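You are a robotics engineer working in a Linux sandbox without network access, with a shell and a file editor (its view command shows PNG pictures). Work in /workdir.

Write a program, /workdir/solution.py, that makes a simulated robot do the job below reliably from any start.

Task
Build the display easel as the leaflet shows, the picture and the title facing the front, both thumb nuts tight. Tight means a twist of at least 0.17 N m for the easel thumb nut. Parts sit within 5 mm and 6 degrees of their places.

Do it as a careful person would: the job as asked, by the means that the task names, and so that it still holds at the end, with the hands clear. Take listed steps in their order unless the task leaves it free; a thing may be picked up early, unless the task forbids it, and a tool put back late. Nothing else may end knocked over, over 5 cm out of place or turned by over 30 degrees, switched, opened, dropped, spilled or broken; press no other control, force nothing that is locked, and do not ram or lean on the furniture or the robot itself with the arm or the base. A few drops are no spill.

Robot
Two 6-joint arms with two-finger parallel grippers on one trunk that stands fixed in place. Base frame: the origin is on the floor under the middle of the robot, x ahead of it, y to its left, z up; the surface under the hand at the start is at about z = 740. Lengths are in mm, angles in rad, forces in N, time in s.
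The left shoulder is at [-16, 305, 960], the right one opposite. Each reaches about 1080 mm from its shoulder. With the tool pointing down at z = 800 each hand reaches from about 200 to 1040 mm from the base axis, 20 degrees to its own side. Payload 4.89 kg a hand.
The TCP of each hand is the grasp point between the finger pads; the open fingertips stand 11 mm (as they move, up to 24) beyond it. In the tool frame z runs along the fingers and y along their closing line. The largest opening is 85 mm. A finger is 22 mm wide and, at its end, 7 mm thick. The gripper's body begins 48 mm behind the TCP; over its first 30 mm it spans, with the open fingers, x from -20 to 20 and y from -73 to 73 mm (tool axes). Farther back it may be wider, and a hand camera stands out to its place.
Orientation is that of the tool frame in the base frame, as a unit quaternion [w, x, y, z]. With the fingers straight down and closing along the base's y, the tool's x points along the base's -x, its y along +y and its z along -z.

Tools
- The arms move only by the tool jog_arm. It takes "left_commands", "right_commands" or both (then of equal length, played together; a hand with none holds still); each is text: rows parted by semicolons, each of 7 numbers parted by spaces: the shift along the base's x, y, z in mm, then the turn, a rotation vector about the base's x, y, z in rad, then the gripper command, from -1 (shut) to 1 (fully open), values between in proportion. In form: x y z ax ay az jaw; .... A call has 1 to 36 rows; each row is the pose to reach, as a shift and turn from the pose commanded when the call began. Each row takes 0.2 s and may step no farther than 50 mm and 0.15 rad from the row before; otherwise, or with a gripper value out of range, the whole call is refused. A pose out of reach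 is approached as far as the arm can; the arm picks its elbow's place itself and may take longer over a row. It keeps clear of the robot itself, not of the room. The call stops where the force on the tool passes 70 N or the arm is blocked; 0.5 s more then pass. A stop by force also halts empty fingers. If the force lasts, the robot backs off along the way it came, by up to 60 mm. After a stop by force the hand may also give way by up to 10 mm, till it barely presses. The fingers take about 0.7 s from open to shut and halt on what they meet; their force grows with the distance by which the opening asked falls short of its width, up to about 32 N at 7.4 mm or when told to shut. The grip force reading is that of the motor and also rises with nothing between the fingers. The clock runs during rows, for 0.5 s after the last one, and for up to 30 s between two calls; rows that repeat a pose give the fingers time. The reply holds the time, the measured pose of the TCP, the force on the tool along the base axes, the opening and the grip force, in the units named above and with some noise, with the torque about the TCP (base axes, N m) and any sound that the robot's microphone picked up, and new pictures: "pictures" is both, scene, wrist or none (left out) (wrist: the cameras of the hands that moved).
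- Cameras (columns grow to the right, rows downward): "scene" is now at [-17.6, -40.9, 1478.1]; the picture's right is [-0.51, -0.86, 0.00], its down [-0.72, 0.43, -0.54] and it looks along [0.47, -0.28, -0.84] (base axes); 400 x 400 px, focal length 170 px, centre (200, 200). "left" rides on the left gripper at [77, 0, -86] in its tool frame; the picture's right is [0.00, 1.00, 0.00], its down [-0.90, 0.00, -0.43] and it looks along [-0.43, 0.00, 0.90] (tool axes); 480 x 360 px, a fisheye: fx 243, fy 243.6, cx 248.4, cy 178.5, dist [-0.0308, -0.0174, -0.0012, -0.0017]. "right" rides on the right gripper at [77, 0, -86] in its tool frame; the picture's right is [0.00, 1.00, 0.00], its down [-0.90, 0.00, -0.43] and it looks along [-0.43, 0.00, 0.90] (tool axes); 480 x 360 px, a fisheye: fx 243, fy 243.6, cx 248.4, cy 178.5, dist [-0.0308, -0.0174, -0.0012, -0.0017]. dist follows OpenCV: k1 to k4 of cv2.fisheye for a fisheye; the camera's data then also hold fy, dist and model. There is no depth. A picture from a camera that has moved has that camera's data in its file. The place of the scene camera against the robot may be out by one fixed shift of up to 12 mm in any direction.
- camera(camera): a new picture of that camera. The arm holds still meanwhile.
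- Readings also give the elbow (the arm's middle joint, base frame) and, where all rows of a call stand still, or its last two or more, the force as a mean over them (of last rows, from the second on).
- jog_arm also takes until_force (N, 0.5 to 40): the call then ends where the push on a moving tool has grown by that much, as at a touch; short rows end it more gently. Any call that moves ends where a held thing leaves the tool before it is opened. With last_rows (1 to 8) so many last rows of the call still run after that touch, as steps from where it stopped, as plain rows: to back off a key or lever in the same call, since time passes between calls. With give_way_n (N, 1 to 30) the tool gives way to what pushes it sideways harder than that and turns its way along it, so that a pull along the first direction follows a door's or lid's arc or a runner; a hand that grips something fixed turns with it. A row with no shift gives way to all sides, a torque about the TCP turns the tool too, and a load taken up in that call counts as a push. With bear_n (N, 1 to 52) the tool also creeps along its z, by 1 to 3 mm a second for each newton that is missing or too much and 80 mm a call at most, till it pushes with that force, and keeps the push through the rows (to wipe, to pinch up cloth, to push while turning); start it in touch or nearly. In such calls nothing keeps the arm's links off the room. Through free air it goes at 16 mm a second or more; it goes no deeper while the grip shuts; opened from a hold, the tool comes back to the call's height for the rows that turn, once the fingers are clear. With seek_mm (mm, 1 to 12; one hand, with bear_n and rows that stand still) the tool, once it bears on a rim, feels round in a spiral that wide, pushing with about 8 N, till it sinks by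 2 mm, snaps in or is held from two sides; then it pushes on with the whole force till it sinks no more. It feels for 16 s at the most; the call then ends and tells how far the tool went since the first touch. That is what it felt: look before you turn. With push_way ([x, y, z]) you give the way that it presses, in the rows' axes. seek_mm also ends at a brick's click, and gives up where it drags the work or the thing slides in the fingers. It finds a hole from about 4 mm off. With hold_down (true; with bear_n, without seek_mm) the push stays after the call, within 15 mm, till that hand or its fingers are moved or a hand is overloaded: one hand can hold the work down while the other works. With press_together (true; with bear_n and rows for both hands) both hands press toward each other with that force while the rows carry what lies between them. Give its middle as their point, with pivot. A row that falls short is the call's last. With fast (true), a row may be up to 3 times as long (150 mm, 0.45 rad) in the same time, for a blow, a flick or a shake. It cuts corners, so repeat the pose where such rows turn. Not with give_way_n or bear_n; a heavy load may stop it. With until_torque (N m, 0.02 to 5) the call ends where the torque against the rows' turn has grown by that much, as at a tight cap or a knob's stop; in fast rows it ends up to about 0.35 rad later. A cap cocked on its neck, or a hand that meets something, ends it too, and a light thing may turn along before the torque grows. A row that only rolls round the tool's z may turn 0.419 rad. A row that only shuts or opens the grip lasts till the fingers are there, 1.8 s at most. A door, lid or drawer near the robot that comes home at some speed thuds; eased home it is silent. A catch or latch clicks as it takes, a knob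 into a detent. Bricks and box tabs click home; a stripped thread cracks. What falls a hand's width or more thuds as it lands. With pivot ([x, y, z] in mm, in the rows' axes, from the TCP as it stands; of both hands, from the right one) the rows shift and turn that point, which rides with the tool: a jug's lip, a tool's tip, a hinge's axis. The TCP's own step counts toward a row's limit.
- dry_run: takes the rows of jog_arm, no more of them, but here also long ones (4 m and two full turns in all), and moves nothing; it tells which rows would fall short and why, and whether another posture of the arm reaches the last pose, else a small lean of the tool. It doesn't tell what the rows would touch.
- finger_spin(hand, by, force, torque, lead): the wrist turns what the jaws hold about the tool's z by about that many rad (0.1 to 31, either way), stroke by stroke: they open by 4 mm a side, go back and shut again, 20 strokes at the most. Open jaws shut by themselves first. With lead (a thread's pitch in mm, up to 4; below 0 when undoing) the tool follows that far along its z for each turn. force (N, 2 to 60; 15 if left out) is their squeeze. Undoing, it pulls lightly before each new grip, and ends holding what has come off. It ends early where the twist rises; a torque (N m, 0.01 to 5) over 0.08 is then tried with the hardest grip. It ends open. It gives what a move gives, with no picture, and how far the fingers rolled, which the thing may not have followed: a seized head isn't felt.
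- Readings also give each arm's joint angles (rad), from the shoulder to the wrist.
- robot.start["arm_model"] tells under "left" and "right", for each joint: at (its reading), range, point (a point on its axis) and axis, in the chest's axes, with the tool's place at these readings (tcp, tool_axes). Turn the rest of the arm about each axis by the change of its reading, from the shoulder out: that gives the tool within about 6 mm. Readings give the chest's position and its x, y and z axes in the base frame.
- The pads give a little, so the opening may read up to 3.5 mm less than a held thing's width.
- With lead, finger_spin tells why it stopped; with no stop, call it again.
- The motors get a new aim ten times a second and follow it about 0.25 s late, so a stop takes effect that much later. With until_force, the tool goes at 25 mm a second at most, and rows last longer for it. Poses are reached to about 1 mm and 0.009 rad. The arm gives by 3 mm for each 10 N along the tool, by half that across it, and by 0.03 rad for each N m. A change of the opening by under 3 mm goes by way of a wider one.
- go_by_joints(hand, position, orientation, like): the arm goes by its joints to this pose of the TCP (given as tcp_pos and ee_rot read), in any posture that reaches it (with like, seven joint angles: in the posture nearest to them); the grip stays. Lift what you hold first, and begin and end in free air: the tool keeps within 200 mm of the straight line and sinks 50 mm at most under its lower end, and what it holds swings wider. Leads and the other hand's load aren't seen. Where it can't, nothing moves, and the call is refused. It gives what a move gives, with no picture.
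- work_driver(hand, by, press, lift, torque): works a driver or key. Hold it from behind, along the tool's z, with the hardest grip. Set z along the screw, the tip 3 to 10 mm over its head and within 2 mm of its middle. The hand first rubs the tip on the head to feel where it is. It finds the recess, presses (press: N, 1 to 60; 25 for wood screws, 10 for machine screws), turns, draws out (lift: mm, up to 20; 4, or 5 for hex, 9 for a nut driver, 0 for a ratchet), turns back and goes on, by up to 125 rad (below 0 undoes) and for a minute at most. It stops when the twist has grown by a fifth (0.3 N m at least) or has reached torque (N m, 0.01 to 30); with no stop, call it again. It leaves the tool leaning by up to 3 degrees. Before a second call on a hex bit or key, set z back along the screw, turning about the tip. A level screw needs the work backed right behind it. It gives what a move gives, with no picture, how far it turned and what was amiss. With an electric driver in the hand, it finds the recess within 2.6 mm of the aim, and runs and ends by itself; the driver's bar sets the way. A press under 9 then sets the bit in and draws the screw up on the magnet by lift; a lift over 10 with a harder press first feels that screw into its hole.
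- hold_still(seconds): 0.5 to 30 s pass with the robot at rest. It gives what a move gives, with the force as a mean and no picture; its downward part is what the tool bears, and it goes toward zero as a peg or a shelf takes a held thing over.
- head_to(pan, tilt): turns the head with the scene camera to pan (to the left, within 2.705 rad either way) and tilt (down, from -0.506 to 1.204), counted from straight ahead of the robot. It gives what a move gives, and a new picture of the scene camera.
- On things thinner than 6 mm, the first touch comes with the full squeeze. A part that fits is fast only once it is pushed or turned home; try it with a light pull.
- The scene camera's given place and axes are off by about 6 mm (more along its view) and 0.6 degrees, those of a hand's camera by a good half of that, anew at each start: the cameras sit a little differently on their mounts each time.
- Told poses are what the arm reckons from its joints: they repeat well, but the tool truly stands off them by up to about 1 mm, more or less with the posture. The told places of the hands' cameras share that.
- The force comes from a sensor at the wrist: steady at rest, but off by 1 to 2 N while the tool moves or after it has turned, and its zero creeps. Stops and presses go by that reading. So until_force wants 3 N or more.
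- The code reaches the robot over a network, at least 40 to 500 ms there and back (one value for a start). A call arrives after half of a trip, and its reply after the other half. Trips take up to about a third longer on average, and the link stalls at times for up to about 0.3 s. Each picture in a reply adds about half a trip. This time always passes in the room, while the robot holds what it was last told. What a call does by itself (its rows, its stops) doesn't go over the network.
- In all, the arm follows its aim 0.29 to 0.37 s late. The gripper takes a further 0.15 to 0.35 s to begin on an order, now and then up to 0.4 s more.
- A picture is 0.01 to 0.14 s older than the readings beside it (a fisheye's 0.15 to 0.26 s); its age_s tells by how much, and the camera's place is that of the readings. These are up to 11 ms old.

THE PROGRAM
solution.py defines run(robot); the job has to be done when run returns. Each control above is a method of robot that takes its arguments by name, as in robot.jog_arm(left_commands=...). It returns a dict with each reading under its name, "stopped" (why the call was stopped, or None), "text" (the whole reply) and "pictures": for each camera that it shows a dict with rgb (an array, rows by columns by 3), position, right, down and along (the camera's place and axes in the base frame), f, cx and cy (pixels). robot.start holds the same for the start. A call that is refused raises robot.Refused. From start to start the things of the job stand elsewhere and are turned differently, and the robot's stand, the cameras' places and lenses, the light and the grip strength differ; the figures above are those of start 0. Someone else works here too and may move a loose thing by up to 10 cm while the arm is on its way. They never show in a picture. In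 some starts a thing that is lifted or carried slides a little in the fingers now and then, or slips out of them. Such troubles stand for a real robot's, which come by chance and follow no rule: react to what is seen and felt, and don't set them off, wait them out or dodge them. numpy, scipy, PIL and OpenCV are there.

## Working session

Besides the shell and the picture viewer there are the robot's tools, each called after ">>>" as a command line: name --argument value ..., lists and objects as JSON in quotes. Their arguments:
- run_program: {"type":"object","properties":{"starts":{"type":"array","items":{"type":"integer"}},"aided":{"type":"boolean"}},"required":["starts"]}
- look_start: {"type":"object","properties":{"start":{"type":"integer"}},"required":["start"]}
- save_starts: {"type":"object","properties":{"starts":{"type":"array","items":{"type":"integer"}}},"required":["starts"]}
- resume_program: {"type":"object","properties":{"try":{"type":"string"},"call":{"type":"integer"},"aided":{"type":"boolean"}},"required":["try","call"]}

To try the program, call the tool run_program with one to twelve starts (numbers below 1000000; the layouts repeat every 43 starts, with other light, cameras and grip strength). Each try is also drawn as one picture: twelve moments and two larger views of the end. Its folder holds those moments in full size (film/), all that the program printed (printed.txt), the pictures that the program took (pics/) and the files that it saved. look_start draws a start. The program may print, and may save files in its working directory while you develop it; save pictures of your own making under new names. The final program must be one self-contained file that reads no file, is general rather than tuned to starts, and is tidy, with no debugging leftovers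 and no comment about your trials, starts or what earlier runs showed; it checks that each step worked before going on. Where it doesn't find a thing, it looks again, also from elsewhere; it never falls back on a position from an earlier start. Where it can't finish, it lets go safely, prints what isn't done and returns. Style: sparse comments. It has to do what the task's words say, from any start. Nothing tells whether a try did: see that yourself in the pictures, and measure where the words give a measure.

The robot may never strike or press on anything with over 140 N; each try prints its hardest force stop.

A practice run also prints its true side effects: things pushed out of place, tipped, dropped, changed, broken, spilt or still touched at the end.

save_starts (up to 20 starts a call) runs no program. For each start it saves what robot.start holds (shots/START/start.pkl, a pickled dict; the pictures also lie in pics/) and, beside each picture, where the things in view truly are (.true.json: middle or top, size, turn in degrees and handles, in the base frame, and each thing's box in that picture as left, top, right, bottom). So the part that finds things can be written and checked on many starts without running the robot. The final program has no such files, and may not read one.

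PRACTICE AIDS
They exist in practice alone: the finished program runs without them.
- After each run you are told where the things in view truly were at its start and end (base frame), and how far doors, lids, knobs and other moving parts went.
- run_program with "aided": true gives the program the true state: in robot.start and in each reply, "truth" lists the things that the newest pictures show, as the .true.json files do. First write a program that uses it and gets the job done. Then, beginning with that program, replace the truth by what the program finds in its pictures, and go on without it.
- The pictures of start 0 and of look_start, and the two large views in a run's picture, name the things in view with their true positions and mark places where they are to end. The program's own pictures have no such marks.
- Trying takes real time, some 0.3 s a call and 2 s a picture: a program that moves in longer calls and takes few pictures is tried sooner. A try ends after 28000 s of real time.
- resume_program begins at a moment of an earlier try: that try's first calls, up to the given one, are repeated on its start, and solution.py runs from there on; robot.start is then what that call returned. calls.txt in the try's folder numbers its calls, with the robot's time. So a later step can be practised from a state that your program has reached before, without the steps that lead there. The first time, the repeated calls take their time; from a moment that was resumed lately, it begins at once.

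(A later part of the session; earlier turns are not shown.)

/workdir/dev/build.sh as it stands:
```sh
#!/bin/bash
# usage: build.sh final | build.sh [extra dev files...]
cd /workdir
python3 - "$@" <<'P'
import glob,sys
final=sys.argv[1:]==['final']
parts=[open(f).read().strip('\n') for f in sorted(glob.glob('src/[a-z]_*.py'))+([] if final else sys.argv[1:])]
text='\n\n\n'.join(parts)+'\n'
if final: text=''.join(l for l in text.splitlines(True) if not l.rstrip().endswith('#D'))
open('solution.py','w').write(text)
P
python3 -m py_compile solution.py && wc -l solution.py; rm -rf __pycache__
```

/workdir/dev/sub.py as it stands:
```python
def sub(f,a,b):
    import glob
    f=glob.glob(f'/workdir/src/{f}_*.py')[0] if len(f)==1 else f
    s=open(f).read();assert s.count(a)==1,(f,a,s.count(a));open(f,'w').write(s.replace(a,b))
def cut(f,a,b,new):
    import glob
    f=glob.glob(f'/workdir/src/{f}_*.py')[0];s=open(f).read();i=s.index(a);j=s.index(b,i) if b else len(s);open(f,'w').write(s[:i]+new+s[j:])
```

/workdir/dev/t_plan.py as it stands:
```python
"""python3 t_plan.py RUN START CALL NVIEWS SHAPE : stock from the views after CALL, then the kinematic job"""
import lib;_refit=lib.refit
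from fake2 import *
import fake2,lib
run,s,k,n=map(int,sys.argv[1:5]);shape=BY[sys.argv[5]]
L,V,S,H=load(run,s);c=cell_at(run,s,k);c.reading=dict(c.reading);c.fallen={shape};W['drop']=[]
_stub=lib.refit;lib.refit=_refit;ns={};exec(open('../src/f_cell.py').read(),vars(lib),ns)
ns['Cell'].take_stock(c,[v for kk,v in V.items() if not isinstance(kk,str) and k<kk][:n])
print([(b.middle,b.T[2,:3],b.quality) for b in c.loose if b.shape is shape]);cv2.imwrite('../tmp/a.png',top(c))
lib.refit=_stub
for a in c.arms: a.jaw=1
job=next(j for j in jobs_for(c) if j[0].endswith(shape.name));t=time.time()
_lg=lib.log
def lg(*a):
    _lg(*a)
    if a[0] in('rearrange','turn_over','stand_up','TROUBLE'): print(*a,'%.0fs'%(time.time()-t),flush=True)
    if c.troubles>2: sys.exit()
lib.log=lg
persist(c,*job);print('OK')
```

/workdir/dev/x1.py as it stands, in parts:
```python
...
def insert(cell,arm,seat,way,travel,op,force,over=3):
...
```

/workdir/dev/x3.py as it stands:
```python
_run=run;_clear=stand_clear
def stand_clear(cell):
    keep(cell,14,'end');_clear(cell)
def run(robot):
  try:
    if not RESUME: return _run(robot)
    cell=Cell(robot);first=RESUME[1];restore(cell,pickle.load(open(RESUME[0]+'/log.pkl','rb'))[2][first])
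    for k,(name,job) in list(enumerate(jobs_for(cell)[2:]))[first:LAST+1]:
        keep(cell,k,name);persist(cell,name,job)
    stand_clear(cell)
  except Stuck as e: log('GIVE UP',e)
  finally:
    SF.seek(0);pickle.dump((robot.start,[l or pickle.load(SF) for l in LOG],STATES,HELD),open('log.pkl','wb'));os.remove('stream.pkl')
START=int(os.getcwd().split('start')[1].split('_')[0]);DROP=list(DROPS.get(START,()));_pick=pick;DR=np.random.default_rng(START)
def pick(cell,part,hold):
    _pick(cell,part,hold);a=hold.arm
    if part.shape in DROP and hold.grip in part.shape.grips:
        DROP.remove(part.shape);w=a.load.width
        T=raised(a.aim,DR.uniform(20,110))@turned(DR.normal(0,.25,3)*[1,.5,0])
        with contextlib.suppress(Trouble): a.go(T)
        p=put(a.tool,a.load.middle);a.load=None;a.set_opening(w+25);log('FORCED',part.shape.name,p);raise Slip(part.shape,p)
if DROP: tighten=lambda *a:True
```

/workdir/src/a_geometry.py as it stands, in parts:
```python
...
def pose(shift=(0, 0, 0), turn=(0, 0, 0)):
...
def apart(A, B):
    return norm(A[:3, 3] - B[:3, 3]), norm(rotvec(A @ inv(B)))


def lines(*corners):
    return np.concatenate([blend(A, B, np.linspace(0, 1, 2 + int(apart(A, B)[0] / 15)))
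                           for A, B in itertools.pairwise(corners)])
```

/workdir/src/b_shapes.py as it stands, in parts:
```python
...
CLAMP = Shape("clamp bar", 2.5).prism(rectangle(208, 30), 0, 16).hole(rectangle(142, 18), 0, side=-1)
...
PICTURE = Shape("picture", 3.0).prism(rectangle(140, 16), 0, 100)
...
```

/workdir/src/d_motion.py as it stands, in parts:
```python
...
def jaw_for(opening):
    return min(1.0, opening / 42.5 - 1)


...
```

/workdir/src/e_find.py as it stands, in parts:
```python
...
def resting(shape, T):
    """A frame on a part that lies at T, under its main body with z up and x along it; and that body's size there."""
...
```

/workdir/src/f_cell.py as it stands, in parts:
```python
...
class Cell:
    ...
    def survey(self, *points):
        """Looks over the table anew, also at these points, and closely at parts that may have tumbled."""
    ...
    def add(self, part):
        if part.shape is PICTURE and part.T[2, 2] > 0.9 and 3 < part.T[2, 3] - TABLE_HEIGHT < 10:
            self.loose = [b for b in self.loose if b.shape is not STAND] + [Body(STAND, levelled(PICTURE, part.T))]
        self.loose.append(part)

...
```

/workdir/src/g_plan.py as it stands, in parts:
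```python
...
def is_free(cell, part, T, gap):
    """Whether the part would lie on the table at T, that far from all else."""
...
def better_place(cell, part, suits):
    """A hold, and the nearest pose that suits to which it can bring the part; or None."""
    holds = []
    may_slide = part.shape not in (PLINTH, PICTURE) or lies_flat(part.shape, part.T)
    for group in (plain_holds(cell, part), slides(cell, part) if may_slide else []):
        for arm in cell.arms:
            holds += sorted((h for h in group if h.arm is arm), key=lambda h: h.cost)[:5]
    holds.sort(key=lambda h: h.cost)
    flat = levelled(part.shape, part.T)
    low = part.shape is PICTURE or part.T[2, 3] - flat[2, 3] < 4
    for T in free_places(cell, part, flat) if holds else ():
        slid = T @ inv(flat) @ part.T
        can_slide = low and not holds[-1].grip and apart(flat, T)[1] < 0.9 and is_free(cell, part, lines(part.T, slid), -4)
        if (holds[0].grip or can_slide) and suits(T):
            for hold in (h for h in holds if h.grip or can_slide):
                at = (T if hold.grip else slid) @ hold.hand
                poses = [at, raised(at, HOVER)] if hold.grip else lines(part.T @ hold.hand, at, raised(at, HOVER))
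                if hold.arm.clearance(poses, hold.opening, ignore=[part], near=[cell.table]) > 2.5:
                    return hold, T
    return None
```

```bash
cd /workdir; grep -h -A4 -E "^rearrange .* slide" runs/02[2-8]_start*/log.txt | grep -E "^rearrange.*slide|^confirm" | cut -c1-120 | awk '/^rearrange/{print; n=0; next} {n++; if(n==2) print "      ", $0}' | head -90
```

```text
rearrange peg right slide [ 17.7 -53.    0.1] [ 0. -0.  0.]
       confirm #112 peg [-8.5 -9.7 -0. ] 0.03 61 q 0.03/-17 true[46.9 39.4  0. ] y-11 t0
rearrange peg right slide [ 17.7 -53.   -0.1] [ 0. -0.  0.]
       confirm #149 peg [ 9.5  5.4 -0. ] 0.21 70 q 0.15/-10 true[ 6.6 39.7  0. ] y2 t0
rearrange head rail right slide [-25.   50.    0.8] [ 0. -0. -0.]
       confirm #149 head rail [-0.7 -0.6 -0.4] 1.00 182 q 0.90/109 true[0.7 0.4 0.4] y0 t0
rearrange peg right slide [ 0.1 50.   0.1] [ 0. -0. 40.]
rearrange head rail right slide [-123.7   17.7    0.5] [-0.  0. -0.]
       confirm #168 head rail [ 1.4  2.4 -0.5] 1.00 187 q 0.88/108 true[-0.5 -0.4  0.5] y0 t0
rearrange head rail right slide [ 0.1 50.   1.3] [0. 0. 0.]
       confirm #192 head rail [ 1.5  0.6 -0.1] 1.00 184 q 0.94/119 true[ 0.6 -0.5  0.1] y0 t0
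rearrange head rail right slide [-106.1   35.2    0.7] [ 0. -0. -0.]
       confirm #178 head rail [ 1.  -0.1 -0.3] 1.00 182 q 0.92/113 true[0.4 0.6 0.3] y-0 t0
rearrange head rail right slide [-52.9  53.2   1.4] [ 0. -0.  0.]
       confirm #144 head rail [ 0.3  0.1 -0.2] 1.00 185 q 0.94/118 true[-0.4 -0.   0.2] y-0 t0
rearrange clamp bar right slide [-35.4  35.4   0.7] [ 0.  0. -0.]
       confirm #128 clamp bar [-6.1  4.2 -0. ] 0.29 211 q 0.20/-22 true[ -5.7 -30.    0. ] y-1 t0
rearrange head rail right slide [-88.4  88.4   0.3] [ 0.  0. -0.]
       confirm #162 head rail [-0.7 -0.2 -0.3] 1.00 183 q 0.91/112 true[-0.2  0.1  0.3] y-0 t0
rearrange head rail right slide [-25.3  74.9   1.1] [ 0.  0. -0.]
       confirm #167 head rail [ 0.8 -0.4 -0.3] 1.00 184 q 0.93/115 true[ 0.3 -0.2  0.3] y0 t0
rearrange head rail right slide [-53.1  53.    0.4] [ 0. -0. -0.]
       confirm #155 head rail [-0.2  0.3  0.1] 0.99 187 q 0.92/116 true[ 0.5  0.6 -0.1] y0 t0
rearrange clamp bar right slide [ 0.3 50.   0.9] [ 0.  0. -0.]
       confirm #114 clamp bar [ -2.7 -15.3  -0.3] 0.99 216 q 0.78/103 true[ 0.8 -0.   0.3] y-0 t0
rearrange head rail right slide [ 50.7 124.7   1. ] [ 0. -0. -0.]
       confirm #139 head rail [-0.4 -0.1 -0.4] 1.00 186 q 0.91/114 true[-0.2 -0.1  0.4] y0 t0
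rearrange head rail right slide [-25.1 100.    0.7] [-0. -0. -0.]
       confirm #154 head rail [ 0.6  0.6 -0.3] 1.00 184 q 0.92/115 true[ 0.  -0.1  0.3] y0 t0
rearrange head rail right slide [-50.3  99.9   1. ] [ 0.  0. -0.]
       confirm #148 head rail [1.6 0.6 0.1] 1.00 182 q 0.93/114 true[-0.6  0.5 -0.1] y-0 t0
rearrange head rail right slide [-0.1 75.   1.5] [  0.  -0. -20.]
       confirm #163 head rail [ 1.3  0.3 -0.4] 0.97 185 q 0.88/108 true[ 0.6 -0.7  0.4] y-0 t0
rearrange head rail right slide [-141.5   35.2    1.4] [ 0. -0.  0.]
       confirm #185 head rail [ 1.1  1.9 -0.4] 1.00 185 q 0.90/111 true[0.1 0.  0.4] y-0 t0
rearrange washer left slide [ -35.3 -106.1    0.3] [ 0. -0. -0.]
       confirm #224 washer [0. 0. 0.] 0.00 33 q 0.00/-10 true[-36.1  80.7  -0. ] y-68 t0
rearrange picture right slide [ -0.3 -23.4  -9.5] [-11.7  -2.1   0. ]
       confirm #109 picture [ 1.6  8.9 -0.2] 0.99 242 q 0.88/139 true[ 0.2  0.2 -0.4] y0 t90
rearrange picture right slide [-0.1 -0.1  0.9] [  0.4  -0.8 -20. ]
       confirm #145 picture [-0.  -0.2  0. ] 0.16 268 q 0.15/-41 true[ 1.9 -0.   4.5] y18 t90
rearrange picture right slide [-0.1 50.   0.1] [-0. -0. 20.]
       confirm #167 picture [ 0.1 -1.6 -0.1] 0.82 250 q 0.77/117 true[ 0.4  0.1 -0.7] y0 t90
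rearrange post right slide [ -0.  -25.    1.2] [ 0. -0.  0.]
       confirm #34 post [-1.6  0.6  0.1] 1.00 156 q 0.98/106 0.89/95 true[0.1 0.3 0. ] y7 t90
rearrange picture right slide [-49.1 -49.4  -8.4] [-4.2  6.8  0. ]
       confirm #177 picture [ 3.4  9.3 -0.4] 0.58 250 q 0.52/55 true[15.3  0.4  0.5] y0 t90
rearrange post right slide [ 25. -25.   0.] [ -0.   0. -20.]
       confirm #31 post [ 9.1 -0.9  0. ] 0.68 152 q 0.66/61 0.57/32 true[-0.2  0.  38.2] y0 t90
rearrange thumb nut right slide [-53.   17.6  -0.1] [ 0.  0. -0.]
rearrange thumb nut right slide [-0.  70.7 -0. ] [-0.  0. -0.]
rearrange thumb nut right slide [-0.  70.7  0.1] [ 0. -0.  0.]
rearrange peg right slide [-25.   -0.1   0. ] [ -0.  -0. -20.]
       confirm #110 peg [ 2.8  0.6 -0. ] 0.81 69 q 0.71/28 true[-0.2 -0.9  0. ] y-0 t0
rearrange picture right slide [-0. -0.  0.] [ 0.3 -0.1 20. ]
       confirm #184 picture [ 1.4 -8.8  0. ] 0.17 248 q 0.14/-39 true[-1.8 -0.  -8.5] y-19 t90
rearrange picture right slide [-0. -0.  0.] [ 0. -0. 40.]
       confirm #202 picture [ 0.1 -0.5 -0. ] 0.08 248 q 0.07/-56 true[ 1.2  0.  -5.6] y-32 t90
rearrange picture right slide [-0. -0. -0.] [ 0. -0. 20.]
       confirm #229 picture [-0.3 -0.1  0. ] 0.10 247 q 0.10/-49 true[ 0.5 -0.  -3.5] y-17 t90
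rearrange picture right slide [-0. -0. -0.] [ 0. -0. 20.]
       confirm #246 picture [-0.3  0.   0. ] 0.11 255 q 0.10/-52 true[ 0.1 -0.  -1.4] y-18 t90
rearrange picture right slide [-0.  -0.   0.1] [ 0.  0. 20.]
       confirm #263 picture [0.1 0.2 0. ] 0.11 253 q 0.09/-53 true[ 0.  -0.  -1.7] y-18 t90
rearrange picture right slide [-0. -0.  0.] [ 0.  0. 20.]
       confirm #290 picture [0.4 0.2 0. ] 0.10 252 q 0.09/-53 true[-0.2 -0.  -2.5] y-17 t90
rearrange picture right slide [  0.1 -25.    0.1] [ 0. -0. 20.]
       confirm #307 picture [-0.4  4.5  0. ] 0.21 258 q 0.21/-24 true[-1.  -0.  -2.6] y-9 t90
rearrange picture right slide [ 0.  -0.   0.1] [ 0.  0. 20.]
       confirm #324 picture [0.5 0.1 0. ] 0.12 238 q 0.11/-46 true[-0.5 -0.  -0.9] y-19 t90
rearrange picture right slide [25.   0.1  0.2] [0. 0. 0.]
       confirm #351 picture [0.  0.5 0. ] 0.94 255 q 0.88/149 true[-0.5 -0.  -0.6] y0 t90
rearrange clamp bar right slide [-75.2  74.8   1. ] [0. 0. 0.]
       confirm #435 clamp bar [  9.2 -11.    0. ] 0.77 208 q 0.66/76 true[ 3.3  0.4 -0. ] y-0 t0
rearrange head rail right slide [-25.3 124.9   0.1] [ 0. -0.  0.]
       confirm #501 head rail [-0.3 -0.2 -0.2] 1.00 184 q 0.93/116 true[-0.4 -0.1  0.2] y0 t0
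rearrange ledge right slide [-123.9  123.6    0.5] [ 0.  0. 20.]
rearrange head rail right slide [-88.5  88.3   0.2] [-0. -0. -0.]
       confirm #247 head rail [ 0.5  0.3 -0.2] 1.00 182 q 0.92/112 true[-0.4  0.6  0.2] y-0 t0
rearrange head rail right slide [-0.1 75.   1.5] [ 0. -0. 40.]
       confirm #190 head rail [ 0.8 -1.5 -0.2] 0.99 185 q 0.88/108 true[-0.1 -0.4  0.2] y0 t0
rearrange head rail right slide [-100.2  124.9    1. ] [ 0.  0. 20.]
       confirm #221 head rail [ 3.8  1.2 -0.3] 1.00 183 q 0.93/116 true[0.  0.  0.3] y1 t0
rearrange washer right slide [100.   25.1   0. ] [-0.  0.  0.]
rearrange head rail right slide [-0.2 75.   0.6] [-0. -0.  0.]
       confirm #201 head rail [ 0.1 -0.  -0.4] 0.98 185 q 0.88/106 true[ 0.7 -0.8  0.4] y-1 t0
rearrange post right slide [-17.7  17.7   0.1] [  0.   0. -20.]
       confirm #58 post [-0.5 -0.5  0. ] 0.99 176 q 0.95/130 0.82/85 true[-0.3 -0.1 -0.8] y0 t90
rearrange head rail right slide [-123.8   52.8    1.1] [ 0. -0. -0.]
       confirm #231 head rail [ 1.4  0.8 -0.4] 1.00 183 q 0.92/115 true[-0.1  0.5  0.4] y-0 t0
```

```bash
cd /workdir/dev; python3 - <<'P'
from sub import *
sub('g','''    low = part.shape is PICTURE or part.T[2, 3] - flat[2, 3] < 4
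''','''    low = part.shape is PICTURE or part.T[2, 3] - flat[2, 3] < 4 or (part.shape.length > 100 and apart(flat, part.T)[1] < 0.05)
    width = resting(part.shape, part.T)[1][1]
''')
sub('g','''        can_slide = low and not holds[-1].grip and apart(flat, T)[1] < 0.9 and is_free(cell, part, lines(part.T, slid), -4)
''','''        # A wide part follows a turn of the fingertips only while it moves along.
        shift, turn = apart(flat @ pose(part.shape.middle), T @ pose(part.shape.middle))
        can_slide = (low and not holds[-1].grip and turn < min(0.9, 0.75 * shift / width)
                     and is_free(cell, part, lines(part.T, slid), -4))
''')
P
grep -n "def apart" -A4 ../src/a_geometry.py; time python3 t_plan.py 28 126 266 11 'clamp bar'
```

```text
98:def apart(A, B):
99-    return norm(A[:3, 3] - B[:3, 3]), norm(rotvec(A @ inv(B)))
100-
101-
102-def lines(*corners):
[(array([633.27, -40.96, 777.47]), array([-0., -0.,  1.]), np.float64(0.8978317435008027))]
rearrange clamp bar right slide [  70.7  -141.43  -29.47] [ 0. -0.  0.] 2s
OK
real	0m7.962s
user	0m7.710s
sys	0m0.362s
```

```bash
cd /workdir; python3 - <<'P'
import sys;sys.path.insert(0,'dev')
from sub import *
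sub('dev/x3.py','''    for k,(name,job) in list''','''    if len(RESUME)>2:
        for a in cell.arms: a.aim,a.jaw=a.tool,jaw_for(a.opening)
        cell.fallen.add(RESUME[2]);cell.survey(cell.plinth.middle)
    for k,(name,job) in list''')
P
cat > tmp/cfg.py <<'E'
import os
RESUME=('/workdir/runs/028_start126',6,CLAMP);LAST=6;CAP=1700
DROPS={}
E
dev/build.sh dev/hook.py tmp/cfg.py dev/x3.py
```

```text
2359 solution.py
```

>>> resume_program --try "028_start126" --call 266 --aided true

```text
start 126: the program ran to its end; ended at 1120 s after 78 calls; force stops 0; side effects: none; picture: runs/029_start126/film.png
truly, at the start (base frame, mm): weighted easel plinth middle [659.0, -19.0, 755.0], turned -43.0 degrees; easel post middle [497.0, 95.0, 748.0], turned -44.0 degrees; tusk peg middle [367.0, 119.0, 745.0], turned -6.0 degrees; thick washer middle [488.0, 31.0, 743.0], turned -125.0 degrees; easel post middle [469.0, 128.0, 748.0], turned -46.0 degrees; tusk peg middle [778.0, 4.0, 745.0], turned 15.0 degrees; thick washer middle [430.0, 163.0, 743.0], turned -14.0 degrees; wide picture ledge middle [734.0, -215.0, 748.0], turned 46.0 degrees; display picture middle [525.0, 274.0, 796.0], turned 51.0 degrees; clamp bar middle [753.0, -291.0, 748.0], turned -136.0 degrees; head rail middle [855.0, -274.0, 746.0], turned 51.0 degrees; sloped title block middle [566.0, -109.0, 750.0], turned -18.0 degrees; easel thumb nut middle [498.0, -146.0, 747.0], turned -180.0 degrees; easel thumb nut middle [595.0, -181.0, 747.0], turned 119.0 degrees; easel leaflet middle [819.0, 162.0, 873.0], turned -45.0 degrees; grooved picture block middle [525.0, 274.0, 749.0], turned 51.0 degrees
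truly, at the end (base frame, mm): weighted easel plinth middle [659.0, -19.0, 755.0], turned -43.0 degrees; easel post middle [602.0, 49.0, 864.0], turned 137.0 degrees; tusk peg middle [728.0, -74.0, 797.0], turned -43.0 degrees; thick washer middle [488.0, 31.0, 743.0], turned -125.0 degrees; easel post middle [730.0, -72.0, 864.0], turned -43.0 degrees; tusk peg middle [600.0, 46.0, 797.0], turned -43.0 degrees; thick washer middle [519.0, 4.0, 743.0], turned -14.0 degrees; wide picture ledge middle [665.0, -11.0, 810.0], turned -43.0 degrees; display picture middle [666.0, -11.0, 862.0], turned -43.0 degrees; clamp bar middle [666.0, -11.0, 914.0], turned 137.0 degrees; head rail middle [855.0, -274.0, 746.0], turned 51.0 degrees; sloped title block middle [566.0, -109.0, 750.0], turned -18.0 degrees; easel thumb nut middle [498.0, -146.0, 747.0], turned -180.0 degrees; easel thumb nut middle [595.0, -181.0, 747.0], turned 119.0 degrees
clamp bar: the clamp bar is not as it was
clamp bar: the clamp bar is not as it was
```

```bash
cd /workdir; dev/build.sh final; grep -nE "\blog\(|\bnote\(|\berr\(|LOG|TRIALS|HELD|#D|open\(" solution.py; python3 -m pyflakes solution.py 2>&1 | head; cp solution.py tmp/final_b.py
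```

```text
2245 solution.py
888:    return np.log((colours[..., 2] + 6) / (colours[..., 0] + 6))
944:# A hue is log(red / green) and log(blue / green), then how far each may be out.
961:    red, green, blue = np.moveaxis(np.log(cv2.GaussianBlur(view.colours, (0, 0), 1.0) + 6), -1, 0)
1074:        sky[side] += (weights * view.clear[at][::-1] * np.sign(z - 50) * np.log(view.colours[at][..., 1] + 6)).sum()
1091:                here, *beside = np.log(view.data["rgb"][at] + 10.0)
1146:    merits = {b: b.quality + 0.5 * colour + 0.05 * np.log(b.seen) for b, colour in colours.items()
python3.13: No module named pyflakes
```

>>> run_program --starts '[200,201,202,203,204,205,206,207,208,209,210,211]'

```text
start 200: the program ran to its end; ended at 1090 s after 305 calls; force stops 0; side effects: none; picture: runs/030_start200/film.png
truly, at the start (base frame, mm): weighted easel plinth middle [541.0, -305.0, 755.0], turned -90.0 degrees; easel post middle [503.0, -152.0, 748.0], turned -85.0 degrees; tusk peg middle [356.0, -43.0, 745.0], turned -12.0 degrees; thick washer middle [402.0, -240.0, 743.0], turned 129.0 degrees; easel post middle [519.0, -91.0, 748.0], turned -90.0 degrees; tusk peg middle [346.0, -203.0, 745.0], turned -175.0 degrees; thick washer middle [639.0, -276.0, 743.0], turned 0.0 degrees; wide picture ledge middle [558.0, -500.0, 748.0], turned -4.0 degrees; display picture middle [505.0, -9.0, 796.0], turned -5.0 degrees; clamp bar middle [548.0, -570.0, 748.0], turned 0.0 degrees; head rail middle [564.0, -646.0, 746.0], turned -8.0 degrees; sloped title block middle [413.0, -324.0, 750.0], turned -70.0 degrees; easel thumb nut middle [393.0, -389.0, 747.0], turned 94.0 degrees; easel thumb nut middle [436.0, -440.0, 747.0], turned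 98.0 degrees; grooved picture block middle [505.0, -9.0, 749.0], turned -5.0 degrees; easel leaflet middle [789.0, -338.0, 873.0], turned -93.0 degrees
truly, at the end (base frame, mm): weighted easel plinth middle [541.0, -305.0, 755.0], turned -90.0 degrees; easel post middle [551.0, -393.0, 864.0], turned -91.0 degrees; tusk peg middle [548.0, -393.0, 797.0], turned -91.0 degrees; thick washer middle [551.0, -393.0, 970.0], turned 128.0 degrees; easel post middle [550.0, -217.0, 864.0], turned -92.0 degrees; tusk peg middle [547.0, -217.0, 797.0], turned -91.0 degrees; thick washer middle [550.0, -217.0, 970.0], turned 29.0 degrees; wide picture ledge middle [551.0, -305.0, 810.0], turned -90.0 degrees; display picture middle [550.0, -304.0, 862.0], turned -90.0 degrees; clamp bar middle [551.0, -305.0, 914.0], turned -90.0 degrees; head rail middle [550.0, -305.0, 961.0], turned -89.0 degrees; sloped title block middle [505.0, -305.0, 776.0], turned -90.0 degrees; easel thumb nut middle [550.0, -218.0, 980.0], turned 48.0 degrees; easel thumb nut middle [551.0, -392.0, 980.0], turned 102.0 degrees
right thumb nut: bears a twist of 0.29 N m
left thumb nut: bears a twist of 0.29 N m
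The easel is built.

start 201: the program ran to its end; ended at 1174 s after 290 calls; force stops 0; side effects: none; picture: runs/030_start201/film.png
truly, at the start (base frame, mm): weighted easel plinth middle [620.0, -401.0, 755.0], turned -76.0 degrees; easel post middle [558.0, -239.0, 748.0], turned -86.0 degrees; tusk peg middle [430.0, -602.0, 745.0], turned -89.0 degrees; thick washer middle [523.0, -130.0, 743.0], turned 87.0 degrees; easel post middle [591.0, -171.0, 748.0], turned -89.0 degrees; tusk peg middle [399.0, -372.0, 745.0], turned -65.0 degrees; thick washer middle [451.0, -697.0, 743.0], turned -76.0 degrees; wide picture ledge middle [599.0, -599.0, 748.0], turned -1.0 degrees; display picture middle [631.0, -97.0, 796.0], turned 1.0 degrees; clamp bar middle [599.0, -679.0, 748.0], turned -1.0 degrees; head rail middle [564.0, -749.0, 746.0], turned 3.0 degrees; sloped title block middle [489.0, -399.0, 750.0], turned -127.0 degrees; easel thumb nut middle [424.0, -452.0, 747.0], turned 93.0 degrees; easel thumb nut middle [471.0, -500.0, 747.0], turned 163.0 degrees; grooved picture block middle [631.0, -97.0, 749.0], turned 1.0 degrees
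truly, at the end (base frame, mm): weighted easel plinth middle [620.0, -401.0, 755.0], turned -76.0 degrees; easel post middle [651.0, -484.0, 864.0], turned -77.0 degrees; tusk peg middle [648.0, -485.0, 797.0], turned -75.0 degrees; thick washer middle [651.0, -484.0, 970.0], turned 71.0 degrees; easel post middle [608.0, -314.0, 864.0], turned -78.0 degrees; tusk peg middle [604.0, -314.0, 797.0], turned -77.0 degrees; thick washer middle [607.0, -314.0, 970.0], turned -10.0 degrees; wide picture ledge middle [629.0, -399.0, 810.0], turned -76.0 degrees; display picture middle [630.0, -398.0, 862.0], turned -76.0 degrees; clamp bar middle [629.0, -399.0, 914.0], turned -76.0 degrees; head rail middle [628.0, -400.0, 961.0], turned -76.0 degrees; sloped title block middle [585.0, -410.0, 776.0], turned -76.0 degrees; easel thumb nut middle [608.0, -314.0, 980.0], turned 117.0 degrees; easel thumb nut middle [651.0, -484.0, 980.0], turned 175.0 degrees
right thumb nut: bears a twist of 0.30 N m
left thumb nut: bears a twist of 0.26 N m
The easel is built.

start 202: the program ran to its end; ended at 1878 s after 558 calls; force stops 0; side effects: none; picture: runs/030_start202/film.png
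truly, at the start (base frame, mm): weighted easel plinth middle [573.0, -304.0, 755.0], turned -91.0 degrees; easel post middle [494.0, -152.0, 748.0], turned -94.0 degrees; tusk peg middle [656.0, -210.0, 745.0], turned -180.0 degrees; thick washer middle [389.0, -52.0, 743.0], turned -77.0 degrees; easel post middle [550.0, -74.0, 748.0], turned -88.0 degrees; tusk peg middle [352.0, -236.0, 745.0], turned 97.0 degrees; thick washer middle [404.0, -205.0, 743.0], turned 94.0 degrees; wide picture ledge middle [554.0, -493.0, 748.0], turned 2.0 degrees; display picture middle [627.0, 9.0, 796.0], turned 8.0 degrees; clamp bar middle [547.0, -562.0, 748.0], turned -7.0 degrees; head rail middle [610.0, -632.0, 746.0], turned -6.0 degrees; sloped title block middle [472.0, -227.0, 750.0], turned -61.0 degrees; easel thumb nut middle [367.0, -346.0, 747.0], turned -39.0 degrees; easel thumb nut middle [418.0, -360.0, 747.0], turned 52.0 degrees; grooved picture block middle [627.0, 9.0, 749.0], turned 8.0 degrees
truly, at the end (base frame, mm): weighted easel plinth middle [573.0, -304.0, 755.0], turned -91.0 degrees; easel post middle [582.0, -392.0, 864.0], turned -92.0 degrees; tusk peg middle [580.0, -217.0, 797.0], turned -91.0 degrees; thick washer middle [583.0, -217.0, 970.0], turned -113.0 degrees; easel post middle [584.0, -217.0, 864.0], turned -92.0 degrees; tusk peg middle [579.0, -392.0, 797.0], turned -91.0 degrees; thick washer middle [582.0, -392.0, 970.0], turned 91.0 degrees; wide picture ledge middle [583.0, -304.0, 810.0], turned -91.0 degrees; display picture middle [583.0, -304.0, 862.0], turned -90.0 degrees; clamp bar middle [583.0, -305.0, 914.0], turned -91.0 degrees; head rail middle [583.0, -305.0, 961.0], turned -90.0 degrees; sloped title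 block middle [537.0, -305.0, 776.0], turned -91.0 degrees; easel thumb nut middle [584.0, -217.0, 980.0], turned -69.0 degrees; easel thumb nut middle [582.0, -392.0, 980.0], turned 20.0 degrees
right post: the post slipped out of the fingers
ledge: the ledge has slid too far in the fingers
clamp bar: the clamp bar does not go home
clamp bar: the clamp bar slipped out of the fingers
clamp bar: the clamp bar does not go home
right thumb nut: bears a twist of 0.31 N m
left thumb nut: bears a twist of 0.28 N m
The easel is built.

start 203: the program ran to its end; ended at 1857 s after 472 calls; force stops 0; side effects: none; picture: runs/030_start203/film.png
truly, at the start (base frame, mm): weighted easel plinth middle [658.0, 141.0, 755.0], turned -45.0 degrees; easel post middle [508.0, 250.0, 748.0], turned -43.0 degrees; tusk peg middle [635.0, 289.0, 745.0], turned 65.0 degrees; thick washer middle [525.0, -57.0, 743.0], turned 47.0 degrees; easel post middle [514.0, 320.0, 748.0], turned -44.0 degrees; tusk peg middle [541.0, 99.0, 745.0], turned -67.0 degrees; thick washer middle [773.0, 173.0, 743.0], turned 71.0 degrees; wide picture ledge middle [771.0, -25.0, 748.0], turned 44.0 degrees; display picture middle [466.0, 384.0, 796.0], turned 77.0 degrees; clamp bar middle [836.0, -66.0, 748.0], turned 46.0 degrees; head rail middle [928.0, -52.0, 746.0], turned 47.0 degrees; sloped title block middle [594.0, 60.0, 750.0], turned -52.0 degrees; easel thumb nut middle [556.0, -26.0, 747.0], turned -156.0 degrees; easel thumb nut middle [680.0, -20.0, 747.0], turned 68.0 degrees; grooved picture block middle [466.0, 384.0, 749.0], turned 77.0 degrees; easel leaflet middle [853.0, 274.0, 873.0], turned -45.0 degrees
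truly, at the end (base frame, mm): weighted easel plinth middle [658.0, 141.0, 755.0], turned -45.0 degrees; easel post middle [727.0, 87.0, 864.0], turned -46.0 degrees; tusk peg middle [600.0, 208.0, 797.0], turned -45.0 degrees; thick washer middle [727.0, 86.0, 970.0], turned 48.0 degrees; easel post middle [603.0, 210.0, 864.0], turned -47.0 degrees; tusk peg middle [725.0, 84.0, 797.0], turned -45.0 degrees; thick washer middle [602.0, 210.0, 970.0], turned 23.0 degrees; wide picture ledge middle [665.0, 149.0, 810.0], turned -45.0 degrees; display picture middle [665.0, 149.0, 862.0], turned -45.0 degrees; clamp bar middle [665.0, 149.0, 914.0], turned -45.0 degrees; head rail middle [664.0, 148.0, 961.0], turned -44.0 degrees; sloped title block middle [633.0, 116.0, 776.0], turned -45.0 degrees; easel thumb nut middle [603.0, 210.0, 980.0], turned -164.0 degrees; easel thumb nut middle [727.0, 87.0, 980.0], turned 68.0 degrees
picture: the picture slipped out of the fingers
picture: the picture is not as it was
left washer: the washer is not as it was
right thumb nut: bears a twist of 0.27 N m
left thumb nut: bears a twist of 0.25 N m
The easel is built.

start 204: the program ran to its end; ended at 1261 s after 331 calls; force stops 0; side effects: none; picture: runs/030_start204/film.png
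truly, at the start (base frame, mm): weighted easel plinth middle [644.0, -252.0, 755.0], turned 90.0 degrees; easel post middle [538.0, -88.0, 748.0], turned -90.0 degrees; tusk peg middle [530.0, -155.0, 745.0], turned 40.0 degrees; thick washer middle [536.0, -392.0, 743.0], turned -7.0 degrees; easel post middle [600.0, -30.0, 748.0], turned -89.0 degrees; tusk peg middle [397.0, -478.0, 745.0], turned 5.0 degrees; thick washer middle [401.0, -23.0, 743.0], turned 170.0 degrees; wide picture ledge middle [560.0, -460.0, 748.0], turned 178.0 degrees; display picture middle [539.0, 48.0, 796.0], turned -9.0 degrees; clamp bar middle [702.0, -532.0, 748.0], turned 179.0 degrees; head rail middle [603.0, -594.0, 746.0], turned 7.0 degrees; sloped title block middle [495.0, -237.0, 750.0], turned -82.0 degrees; easel thumb nut middle [468.0, -356.0, 747.0], turned 114.0 degrees; easel thumb nut middle [449.0, -250.0, 747.0], turned 68.0 degrees; grooved picture block middle [539.0, 48.0, 749.0], turned -9.0 degrees; easel leaflet middle [846.0, -249.0, 873.0], turned -92.0 degrees
truly, at the end (base frame, mm): weighted easel plinth middle [644.0, -254.0, 755.0], turned -110.0 degrees; easel post middle [622.0, -340.0, 864.0], turned -111.0 degrees; tusk peg middle [619.0, -338.0, 797.0], turned -111.0 degrees; thick washer middle [622.0, -340.0, 970.0], turned -27.0 degrees; easel post middle [684.0, -175.0, 864.0], turned -112.0 degrees; thick washer middle [683.0, -176.0, 970.0], turned 121.0 degrees; wide picture ledge middle [653.0, -258.0, 810.0], turned -110.0 degrees; display picture middle [653.0, -258.0, 862.0], turned -110.0 degrees; clamp bar middle [653.0, -258.0, 914.0], turned -110.0 degrees; head rail middle [653.0, -258.0, 961.0], turned 70.0 degrees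; sloped title block middle [610.0, -242.0, 776.0], turned -111.0 degrees; easel thumb nut middle [684.0, -176.0, 980.0], turned 74.0 degrees; easel thumb nut middle [622.0, -340.0, 980.0], turned 8.0 degrees
left post: the post slipped out of the fingers
right thumb nut: bears a twist of 0.38 N m
left thumb nut: bears a twist of 0.25 N m
The easel is built.

start 205: the program ran to its end; ended at 1712 s after 504 calls; force stops 0; side effects: none; picture: runs/030_start205/film.png
truly, at the start (base frame, mm): weighted easel plinth middle [657.0, 145.0, 755.0], turned -63.0 degrees; easel post middle [515.0, 245.0, 748.0], turned -43.0 degrees; tusk peg middle [380.0, 109.0, 745.0], turned 114.0 degrees; thick washer middle [536.0, -7.0, 743.0], turned 47.0 degrees; easel post middle [488.0, 295.0, 748.0], turned -39.0 degrees; tusk peg middle [326.0, 228.0, 745.0], turned -136.0 degrees; thick washer middle [643.0, -93.0, 743.0], turned 12.0 degrees; wide picture ledge middle [771.0, -7.0, 748.0], turned 45.0 degrees; display picture middle [430.0, 345.0, 796.0], turned 54.0 degrees; clamp bar middle [816.0, -62.0, 748.0], turned -141.0 degrees; head rail middle [844.0, -151.0, 746.0], turned 42.0 degrees; sloped title block middle [572.0, 22.0, 750.0], turned -53.0 degrees; easel thumb nut middle [576.0, -102.0, 747.0], turned 124.0 degrees; easel thumb nut middle [612.0, -40.0, 747.0], turned -157.0 degrees; grooved picture block middle [430.0, 345.0, 749.0], turned 54.0 degrees; easel leaflet middle [825.0, 296.0, 873.0], turned -46.0 degrees
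truly, at the end (base frame, mm): weighted easel plinth middle [657.0, 145.0, 755.0], turned -63.0 degrees; easel post middle [706.0, 71.0, 864.0], turned -64.0 degrees; tusk peg middle [702.0, 70.0, 797.0], turned -64.0 degrees; easel post middle [626.0, 227.0, 864.0], turned -65.0 degrees; tusk peg middle [623.0, 226.0, 797.0], turned -63.0 degrees; thick washer middle [706.0, 71.0, 970.0], turned 12.0 degrees; wide picture ledge middle [666.0, 149.0, 810.0], turned 117.0 degrees; display picture middle [666.0, 149.0, 862.0], turned -63.0 degrees; clamp bar middle [666.0, 149.0, 914.0], turned -63.0 degrees; head rail middle [666.0, 149.0, 961.0], turned 117.0 degrees; sloped title block middle [625.0, 128.0, 776.0], turned -63.0 degrees; easel thumb nut middle [626.0, 227.0, 980.0], turned 169.0 degrees; easel thumb nut middle [706.0, 71.0, 980.0], turned -153.0 degrees
left post: the post is not as it was
left post: the post is not as it was
left post: the post is not as it was
left peg: the fingers missed the peg
clamp bar: the clamp bar slipped out of the fingers
clamp bar: the clamp bar does not go home
right thumb nut: bears a twist of 0.25 N m
left thumb nut: bears a twist of 0.26 N m
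The easel is built.

start 206: the program ran to its end; ended at 1656 s after 442 calls; force stops 0; side effects: none; picture: runs/030_start206/film.png
truly, at the start (base frame, mm): weighted easel plinth middle [592.0, -327.0, 755.0], turned -94.0 degrees; easel post middle [534.0, -129.0, 748.0], turned -89.0 degrees; tusk peg middle [500.0, -188.0, 745.0], turned -4.0 degrees; thick washer middle [428.0, -563.0, 743.0], turned -74.0 degrees; easel post middle [624.0, -55.0, 748.0], turned -89.0 degrees; tusk peg middle [401.0, -205.0, 745.0], turned 35.0 degrees; thick washer middle [378.0, -261.0, 743.0], turned -53.0 degrees; wide picture ledge middle [540.0, -500.0, 748.0], turned 0.0 degrees; display picture middle [455.0, 6.0, 796.0], turned 3.0 degrees; clamp bar middle [603.0, -574.0, 748.0], turned 2.0 degrees; head rail middle [512.0, -643.0, 746.0], turned -5.0 degrees; sloped title block middle [447.0, -331.0, 750.0], turned -57.0 degrees; easel thumb nut middle [390.0, -398.0, 747.0], turned -174.0 degrees; easel thumb nut middle [468.0, -445.0, 747.0], turned -96.0 degrees; grooved picture block middle [455.0, 6.0, 749.0], turned 3.0 degrees; easel leaflet middle [795.0, -311.0, 873.0], turned -88.0 degrees
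truly, at the end (base frame, mm): weighted easel plinth middle [592.0, -327.0, 755.0], turned -95.0 degrees; easel post middle [595.0, -416.0, 864.0], turned -96.0 degrees; tusk peg middle [591.0, -415.0, 797.0], turned -95.0 degrees; thick washer middle [608.0, -240.0, 970.0], turned -46.0 degrees; easel post middle [609.0, -240.0, 864.0], turned -97.0 degrees; tusk peg middle [605.0, -240.0, 797.0], turned -95.0 degrees; wide picture ledge middle [602.0, -328.0, 810.0], turned 85.0 degrees; display picture middle [602.0, -327.0, 862.0], turned -94.0 degrees; clamp bar middle [601.0, -328.0, 914.0], turned 85.0 degrees; head rail middle [601.0, -328.0, 961.0], turned 86.0 degrees; sloped title block middle [556.0, -324.0, 776.0], turned -94.0 degrees; easel thumb nut middle [609.0, -241.0, 980.0], turned 179.0 degrees; easel thumb nut middle [595.0, -415.0, 980.0], turned -118.0 degrees
left post: the post slipped out of the fingers
clamp bar: the clamp bar slipped out of the fingers
clamp bar: the clamp bar does not go home
right thumb nut: bears a twist of 0.27 N m
left thumb nut: bears a twist of 0.28 N m
The easel is built.

start 207: the program ran to its end; ended at 1255 s after 318 calls; force stops 0; side effects: none; picture: runs/030_start207/film.png
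truly, at the start (base frame, mm): weighted easel plinth middle [700.0, -333.0, 755.0], turned -91.0 degrees; easel post middle [632.0, -158.0, 748.0], turned -86.0 degrees; tusk peg middle [459.0, -146.0, 745.0], turned 153.0 degrees; thick washer middle [549.0, -243.0, 743.0], turned 179.0 degrees; easel post middle [616.0, -100.0, 748.0], turned -90.0 degrees; tusk peg middle [531.0, -41.0, 745.0], turned 8.0 degrees; thick washer middle [573.0, -52.0, 743.0], turned 77.0 degrees; wide picture ledge middle [540.0, -498.0, 748.0], turned -2.0 degrees; display picture middle [756.0, -29.0, 796.0], turned -13.0 degrees; clamp bar middle [584.0, -568.0, 748.0], turned 0.0 degrees; head rail middle [754.0, -643.0, 746.0], turned -7.0 degrees; sloped title block middle [562.0, -320.0, 750.0], turned -70.0 degrees; easel thumb nut middle [479.0, -304.0, 747.0], turned 136.0 degrees; easel thumb nut middle [587.0, -431.0, 747.0], turned -48.0 degrees; grooved picture block middle [756.0, -29.0, 749.0], turned -13.0 degrees
truly, at the end (base frame, mm): weighted easel plinth middle [668.0, -300.0, 755.0], turned -91.0 degrees; easel post middle [679.0, -213.0, 864.0], turned -93.0 degrees; tusk peg middle [675.0, -213.0, 797.0], turned -91.0 degrees; thick washer middle [676.0, -389.0, 970.0], turned 151.0 degrees; easel post middle [676.0, -388.0, 864.0], turned -92.0 degrees; tusk peg middle [673.0, -389.0, 797.0], turned -92.0 degrees; thick washer middle [678.0, -213.0, 970.0], turned 47.0 degrees; wide picture ledge middle [677.0, -300.0, 810.0], turned -91.0 degrees; display picture middle [678.0, -301.0, 862.0], turned -91.0 degrees; clamp bar middle [677.0, -300.0, 914.0], turned -91.0 degrees; head rail middle [677.0, -301.0, 961.0], turned -90.0 degrees; sloped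 title block middle [632.0, -300.0, 776.0], turned -91.0 degrees; easel thumb nut middle [677.0, -388.0, 980.0], turned 108.0 degrees; easel thumb nut middle [679.0, -213.0, 980.0], turned -74.0 degrees
right post: the fingers met something on the way to the post
ledge: the ledge has slid too far in the fingers
right thumb nut: bears a twist of 0.28 N m
left thumb nut: bears a twist of 0.27 N m
The easel is built.

start 208: the program ran to its end; ended at 1089 s after 294 calls; force stops 0; side effects: none; picture: runs/030_start208/film.png
truly, at the start (base frame, mm): weighted easel plinth middle [687.0, 172.0, 755.0], turned -55.0 degrees; easel post middle [527.0, 243.0, 748.0], turned -43.0 degrees; tusk peg middle [403.0, 78.0, 745.0], turned -22.0 degrees; thick washer middle [537.0, -70.0, 743.0], turned -120.0 degrees; easel post middle [507.0, 281.0, 748.0], turned -42.0 degrees; tusk peg middle [556.0, 109.0, 745.0], turned -157.0 degrees; thick washer middle [505.0, 165.0, 743.0], turned -144.0 degrees; wide picture ledge middle [730.0, -50.0, 748.0], turned 36.0 degrees; display picture middle [377.0, 302.0, 796.0], turned 14.0 degrees; clamp bar middle [833.0, -59.0, 748.0], turned 39.0 degrees; head rail middle [853.0, -137.0, 746.0], turned 39.0 degrees; sloped title block middle [543.0, 34.0, 750.0], turned -8.0 degrees; easel thumb nut middle [617.0, 49.0, 747.0], turned 118.0 degrees; easel thumb nut middle [623.0, -19.0, 747.0], turned 92.0 degrees; easel leaflet middle [783.0, 346.0, 873.0], turned -44.0 degrees; grooved picture block middle [377.0, 302.0, 749.0], turned 14.0 degrees
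truly, at the end (base frame, mm): weighted easel plinth middle [687.0, 172.0, 755.0], turned -55.0 degrees; easel post middle [646.0, 250.0, 864.0], turned -57.0 degrees; tusk peg middle [643.0, 248.0, 797.0], turned -56.0 degrees; thick washer middle [645.0, 249.0, 970.0], turned -34.0 degrees; easel post middle [745.0, 105.0, 864.0], turned -57.0 degrees; tusk peg middle [742.0, 103.0, 797.0], turned -56.0 degrees; thick washer middle [745.0, 105.0, 970.0], turned -94.0 degrees; wide picture ledge middle [695.0, 177.0, 810.0], turned 125.0 degrees; display picture middle [695.0, 177.0, 862.0], turned -55.0 degrees; clamp bar middle [695.0, 177.0, 914.0], turned -55.0 degrees; head rail middle [694.0, 177.0, 961.0], turned -55.0 degrees; sloped title block middle [658.0, 151.0, 776.0], turned -56.0 degrees; easel thumb nut middle [646.0, 249.0, 980.0], turned 139.0 degrees; easel thumb nut middle [745.0, 105.0, 980.0], turned 107.0 degrees
right thumb nut: bears a twist of 0.31 N m
left thumb nut: bears a twist of 0.25 N m
The easel is built.

start 209: the program ran to its end; ended at 1205 s after 358 calls; force stops 0; side effects: none; picture: runs/030_start209/film.png
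truly, at the start (base frame, mm): weighted easel plinth middle [690.0, 54.0, 755.0], turned -47.0 degrees; easel post middle [553.0, 134.0, 748.0], turned -49.0 degrees; tusk peg middle [369.0, 200.0, 745.0], turned -33.0 degrees; thick washer middle [644.0, -114.0, 743.0], turned 136.0 degrees; easel post middle [523.0, 179.0, 748.0], turned -48.0 degrees; tusk peg middle [537.0, 49.0, 745.0], turned -34.0 degrees; thick washer middle [448.0, -43.0, 743.0], turned -51.0 degrees; wide picture ledge middle [800.0, -139.0, 748.0], turned 31.0 degrees; display picture middle [474.0, 223.0, 796.0], turned 43.0 degrees; clamp bar middle [842.0, -214.0, 748.0], turned -134.0 degrees; head rail middle [664.0, -269.0, 746.0], turned -37.0 degrees; sloped title block middle [569.0, -47.0, 750.0], turned -38.0 degrees; easel thumb nut middle [642.0, -168.0, 747.0], turned 135.0 degrees; easel thumb nut middle [682.0, -146.0, 747.0], turned -131.0 degrees; grooved picture block middle [474.0, 223.0, 749.0], turned 43.0 degrees; easel leaflet middle [829.0, 210.0, 873.0], turned -44.0 degrees
truly, at the end (base frame, mm): weighted easel plinth middle [690.0, 54.0, 755.0], turned -47.0 degrees; easel post middle [757.0, -3.0, 864.0], turned -49.0 degrees; tusk peg middle [634.0, 122.0, 797.0], turned -48.0 degrees; thick washer middle [637.0, 125.0, 970.0], turned -139.0 degrees; easel post middle [637.0, 125.0, 864.0], turned -49.0 degrees; tusk peg middle [755.0, -6.0, 797.0], turned -48.0 degrees; thick washer middle [757.0, -4.0, 970.0], turned -24.0 degrees; wide picture ledge middle [697.0, 61.0, 810.0], turned -47.0 degrees; display picture middle [697.0, 61.0, 862.0], turned -47.0 degrees; clamp bar middle [697.0, 61.0, 914.0], turned 133.0 degrees; head rail middle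 [696.0, 61.0, 961.0], turned -47.0 degrees; sloped title block middle [664.0, 29.0, 776.0], turned -47.0 degrees; easel thumb nut middle [638.0, 125.0, 980.0], turned 132.0 degrees; easel thumb nut middle [757.0, -3.0, 980.0], turned -143.0 degrees
ledge: the ledge has slid too far in the fingers
right thumb nut: bears a twist of 0.21 N m
right thumb nut: the right thumb nut does not get tight
right thumb nut: bears a twist of 0.23 N m
left thumb nut: bears a twist of 0.26 N m
The easel is built.

start 210: the program ran to its end; ended at 1107 s after 292 calls; force stops 0; side effects: none; picture: runs/030_start210/film.png
truly, at the start (base frame, mm): weighted easel plinth middle [506.0, -287.0, 755.0], turned -87.0 degrees; easel post middle [491.0, -137.0, 748.0], turned -89.0 degrees; tusk peg middle [338.0, -200.0, 745.0], turned -34.0 degrees; thick washer middle [514.0, -452.0, 743.0], turned 108.0 degrees; easel post middle [500.0, -86.0, 748.0], turned -86.0 degrees; tusk peg middle [331.0, -398.0, 745.0], turned 178.0 degrees; thick washer middle [308.0, -82.0, 743.0], turned 145.0 degrees; wide picture ledge middle [505.0, -521.0, 748.0], turned 0.0 degrees; display picture middle [419.0, 7.0, 796.0], turned 4.0 degrees; clamp bar middle [356.0, -585.0, 748.0], turned 177.0 degrees; head rail middle [439.0, -659.0, 746.0], turned -13.0 degrees; sloped title block middle [397.0, -232.0, 750.0], turned -89.0 degrees; easel thumb nut middle [352.0, -294.0, 747.0], turned -161.0 degrees; easel thumb nut middle [408.0, -352.0, 747.0], turned 20.0 degrees; grooved picture block middle [419.0, 7.0, 749.0], turned 4.0 degrees; easel leaflet middle [744.0, -315.0, 873.0], turned -90.0 degrees
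truly, at the end (base frame, mm): weighted easel plinth middle [531.0, -287.0, 755.0], turned -87.0 degrees; easel post middle [537.0, -198.0, 864.0], turned -89.0 degrees; tusk peg middle [534.0, -199.0, 797.0], turned -88.0 degrees; thick washer middle [537.0, -198.0, 970.0], turned 171.0 degrees; easel post middle [545.0, -374.0, 864.0], turned -89.0 degrees; tusk peg middle [542.0, -374.0, 797.0], turned -88.0 degrees; thick washer middle [545.0, -374.0, 970.0], turned 115.0 degrees; wide picture ledge middle [541.0, -286.0, 810.0], turned -87.0 degrees; display picture middle [541.0, -286.0, 862.0], turned -87.0 degrees; clamp bar middle [541.0, -286.0, 914.0], turned 93.0 degrees; head rail middle [540.0, -285.0, 961.0], turned -87.0 degrees; sloped title block middle [495.0, -288.0, 776.0], turned -87.0 degrees; easel thumb nut middle [545.0, -374.0, 980.0], turned 158.0 degrees; easel thumb nut middle [537.0, -199.0, 980.0], turned -18.0 degrees
right thumb nut: bears a twist of 0.34 N m
left thumb nut: bears a twist of 0.41 N m
The easel is built.

start 211: the program ran to its end; ended at 1343 s after 329 calls; force stops 0; side effects: none; picture: runs/030_start211/film.png
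truly, at the start (base frame, mm): weighted easel plinth middle [518.0, -375.0, 755.0], turned -88.0 degrees; easel post middle [410.0, -195.0, 748.0], turned -88.0 degrees; tusk peg middle [414.0, -322.0, 745.0], turned 88.0 degrees; thick washer middle [612.0, -367.0, 743.0], turned 117.0 degrees; easel post middle [487.0, -151.0, 748.0], turned -89.0 degrees; tusk peg middle [307.0, -566.0, 745.0], turned 113.0 degrees; thick washer middle [401.0, -261.0, 743.0], turned 1.0 degrees; wide picture ledge middle [461.0, -534.0, 748.0], turned -2.0 degrees; display picture middle [395.0, -92.0, 796.0], turned 5.0 degrees; clamp bar middle [532.0, -629.0, 748.0], turned 2.0 degrees; head rail middle [519.0, -711.0, 746.0], turned -1.0 degrees; sloped title block middle [409.0, -413.0, 750.0], turned -117.0 degrees; easel thumb nut middle [319.0, -501.0, 747.0], turned 55.0 degrees; easel thumb nut middle [407.0, -475.0, 747.0], turned -176.0 degrees; grooved picture block middle [395.0, -92.0, 749.0], turned 5.0 degrees; easel leaflet middle [747.0, -294.0, 873.0], turned -89.0 degrees
truly, at the end (base frame, mm): weighted easel plinth middle [544.0, -325.0, 755.0], turned -108.0 degrees; easel post middle [527.0, -412.0, 864.0], turned -109.0 degrees; tusk peg middle [576.0, -244.0, 797.0], turned -108.0 degrees; thick washer middle [580.0, -244.0, 970.0], turned 140.0 degrees; easel post middle [580.0, -245.0, 864.0], turned -110.0 degrees; tusk peg middle [523.0, -411.0, 797.0], turned -108.0 degrees; wide picture ledge middle [553.0, -329.0, 810.0], turned 72.0 degrees; display picture middle [553.0, -328.0, 862.0], turned -107.0 degrees; clamp bar middle [553.0, -329.0, 914.0], turned 73.0 degrees; head rail middle [554.0, -329.0, 961.0], turned 72.0 degrees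; sloped title block middle [509.0, -315.0, 776.0], turned -108.0 degrees; easel thumb nut middle [580.0, -245.0, 980.0], turned 39.0 degrees; easel thumb nut middle [527.0, -412.0, 980.0], turned -172.0 degrees
right thumb nut: bears a twist of 0.27 N m
left thumb nut: bears a twist of 0.26 N m
The easel is built.
```

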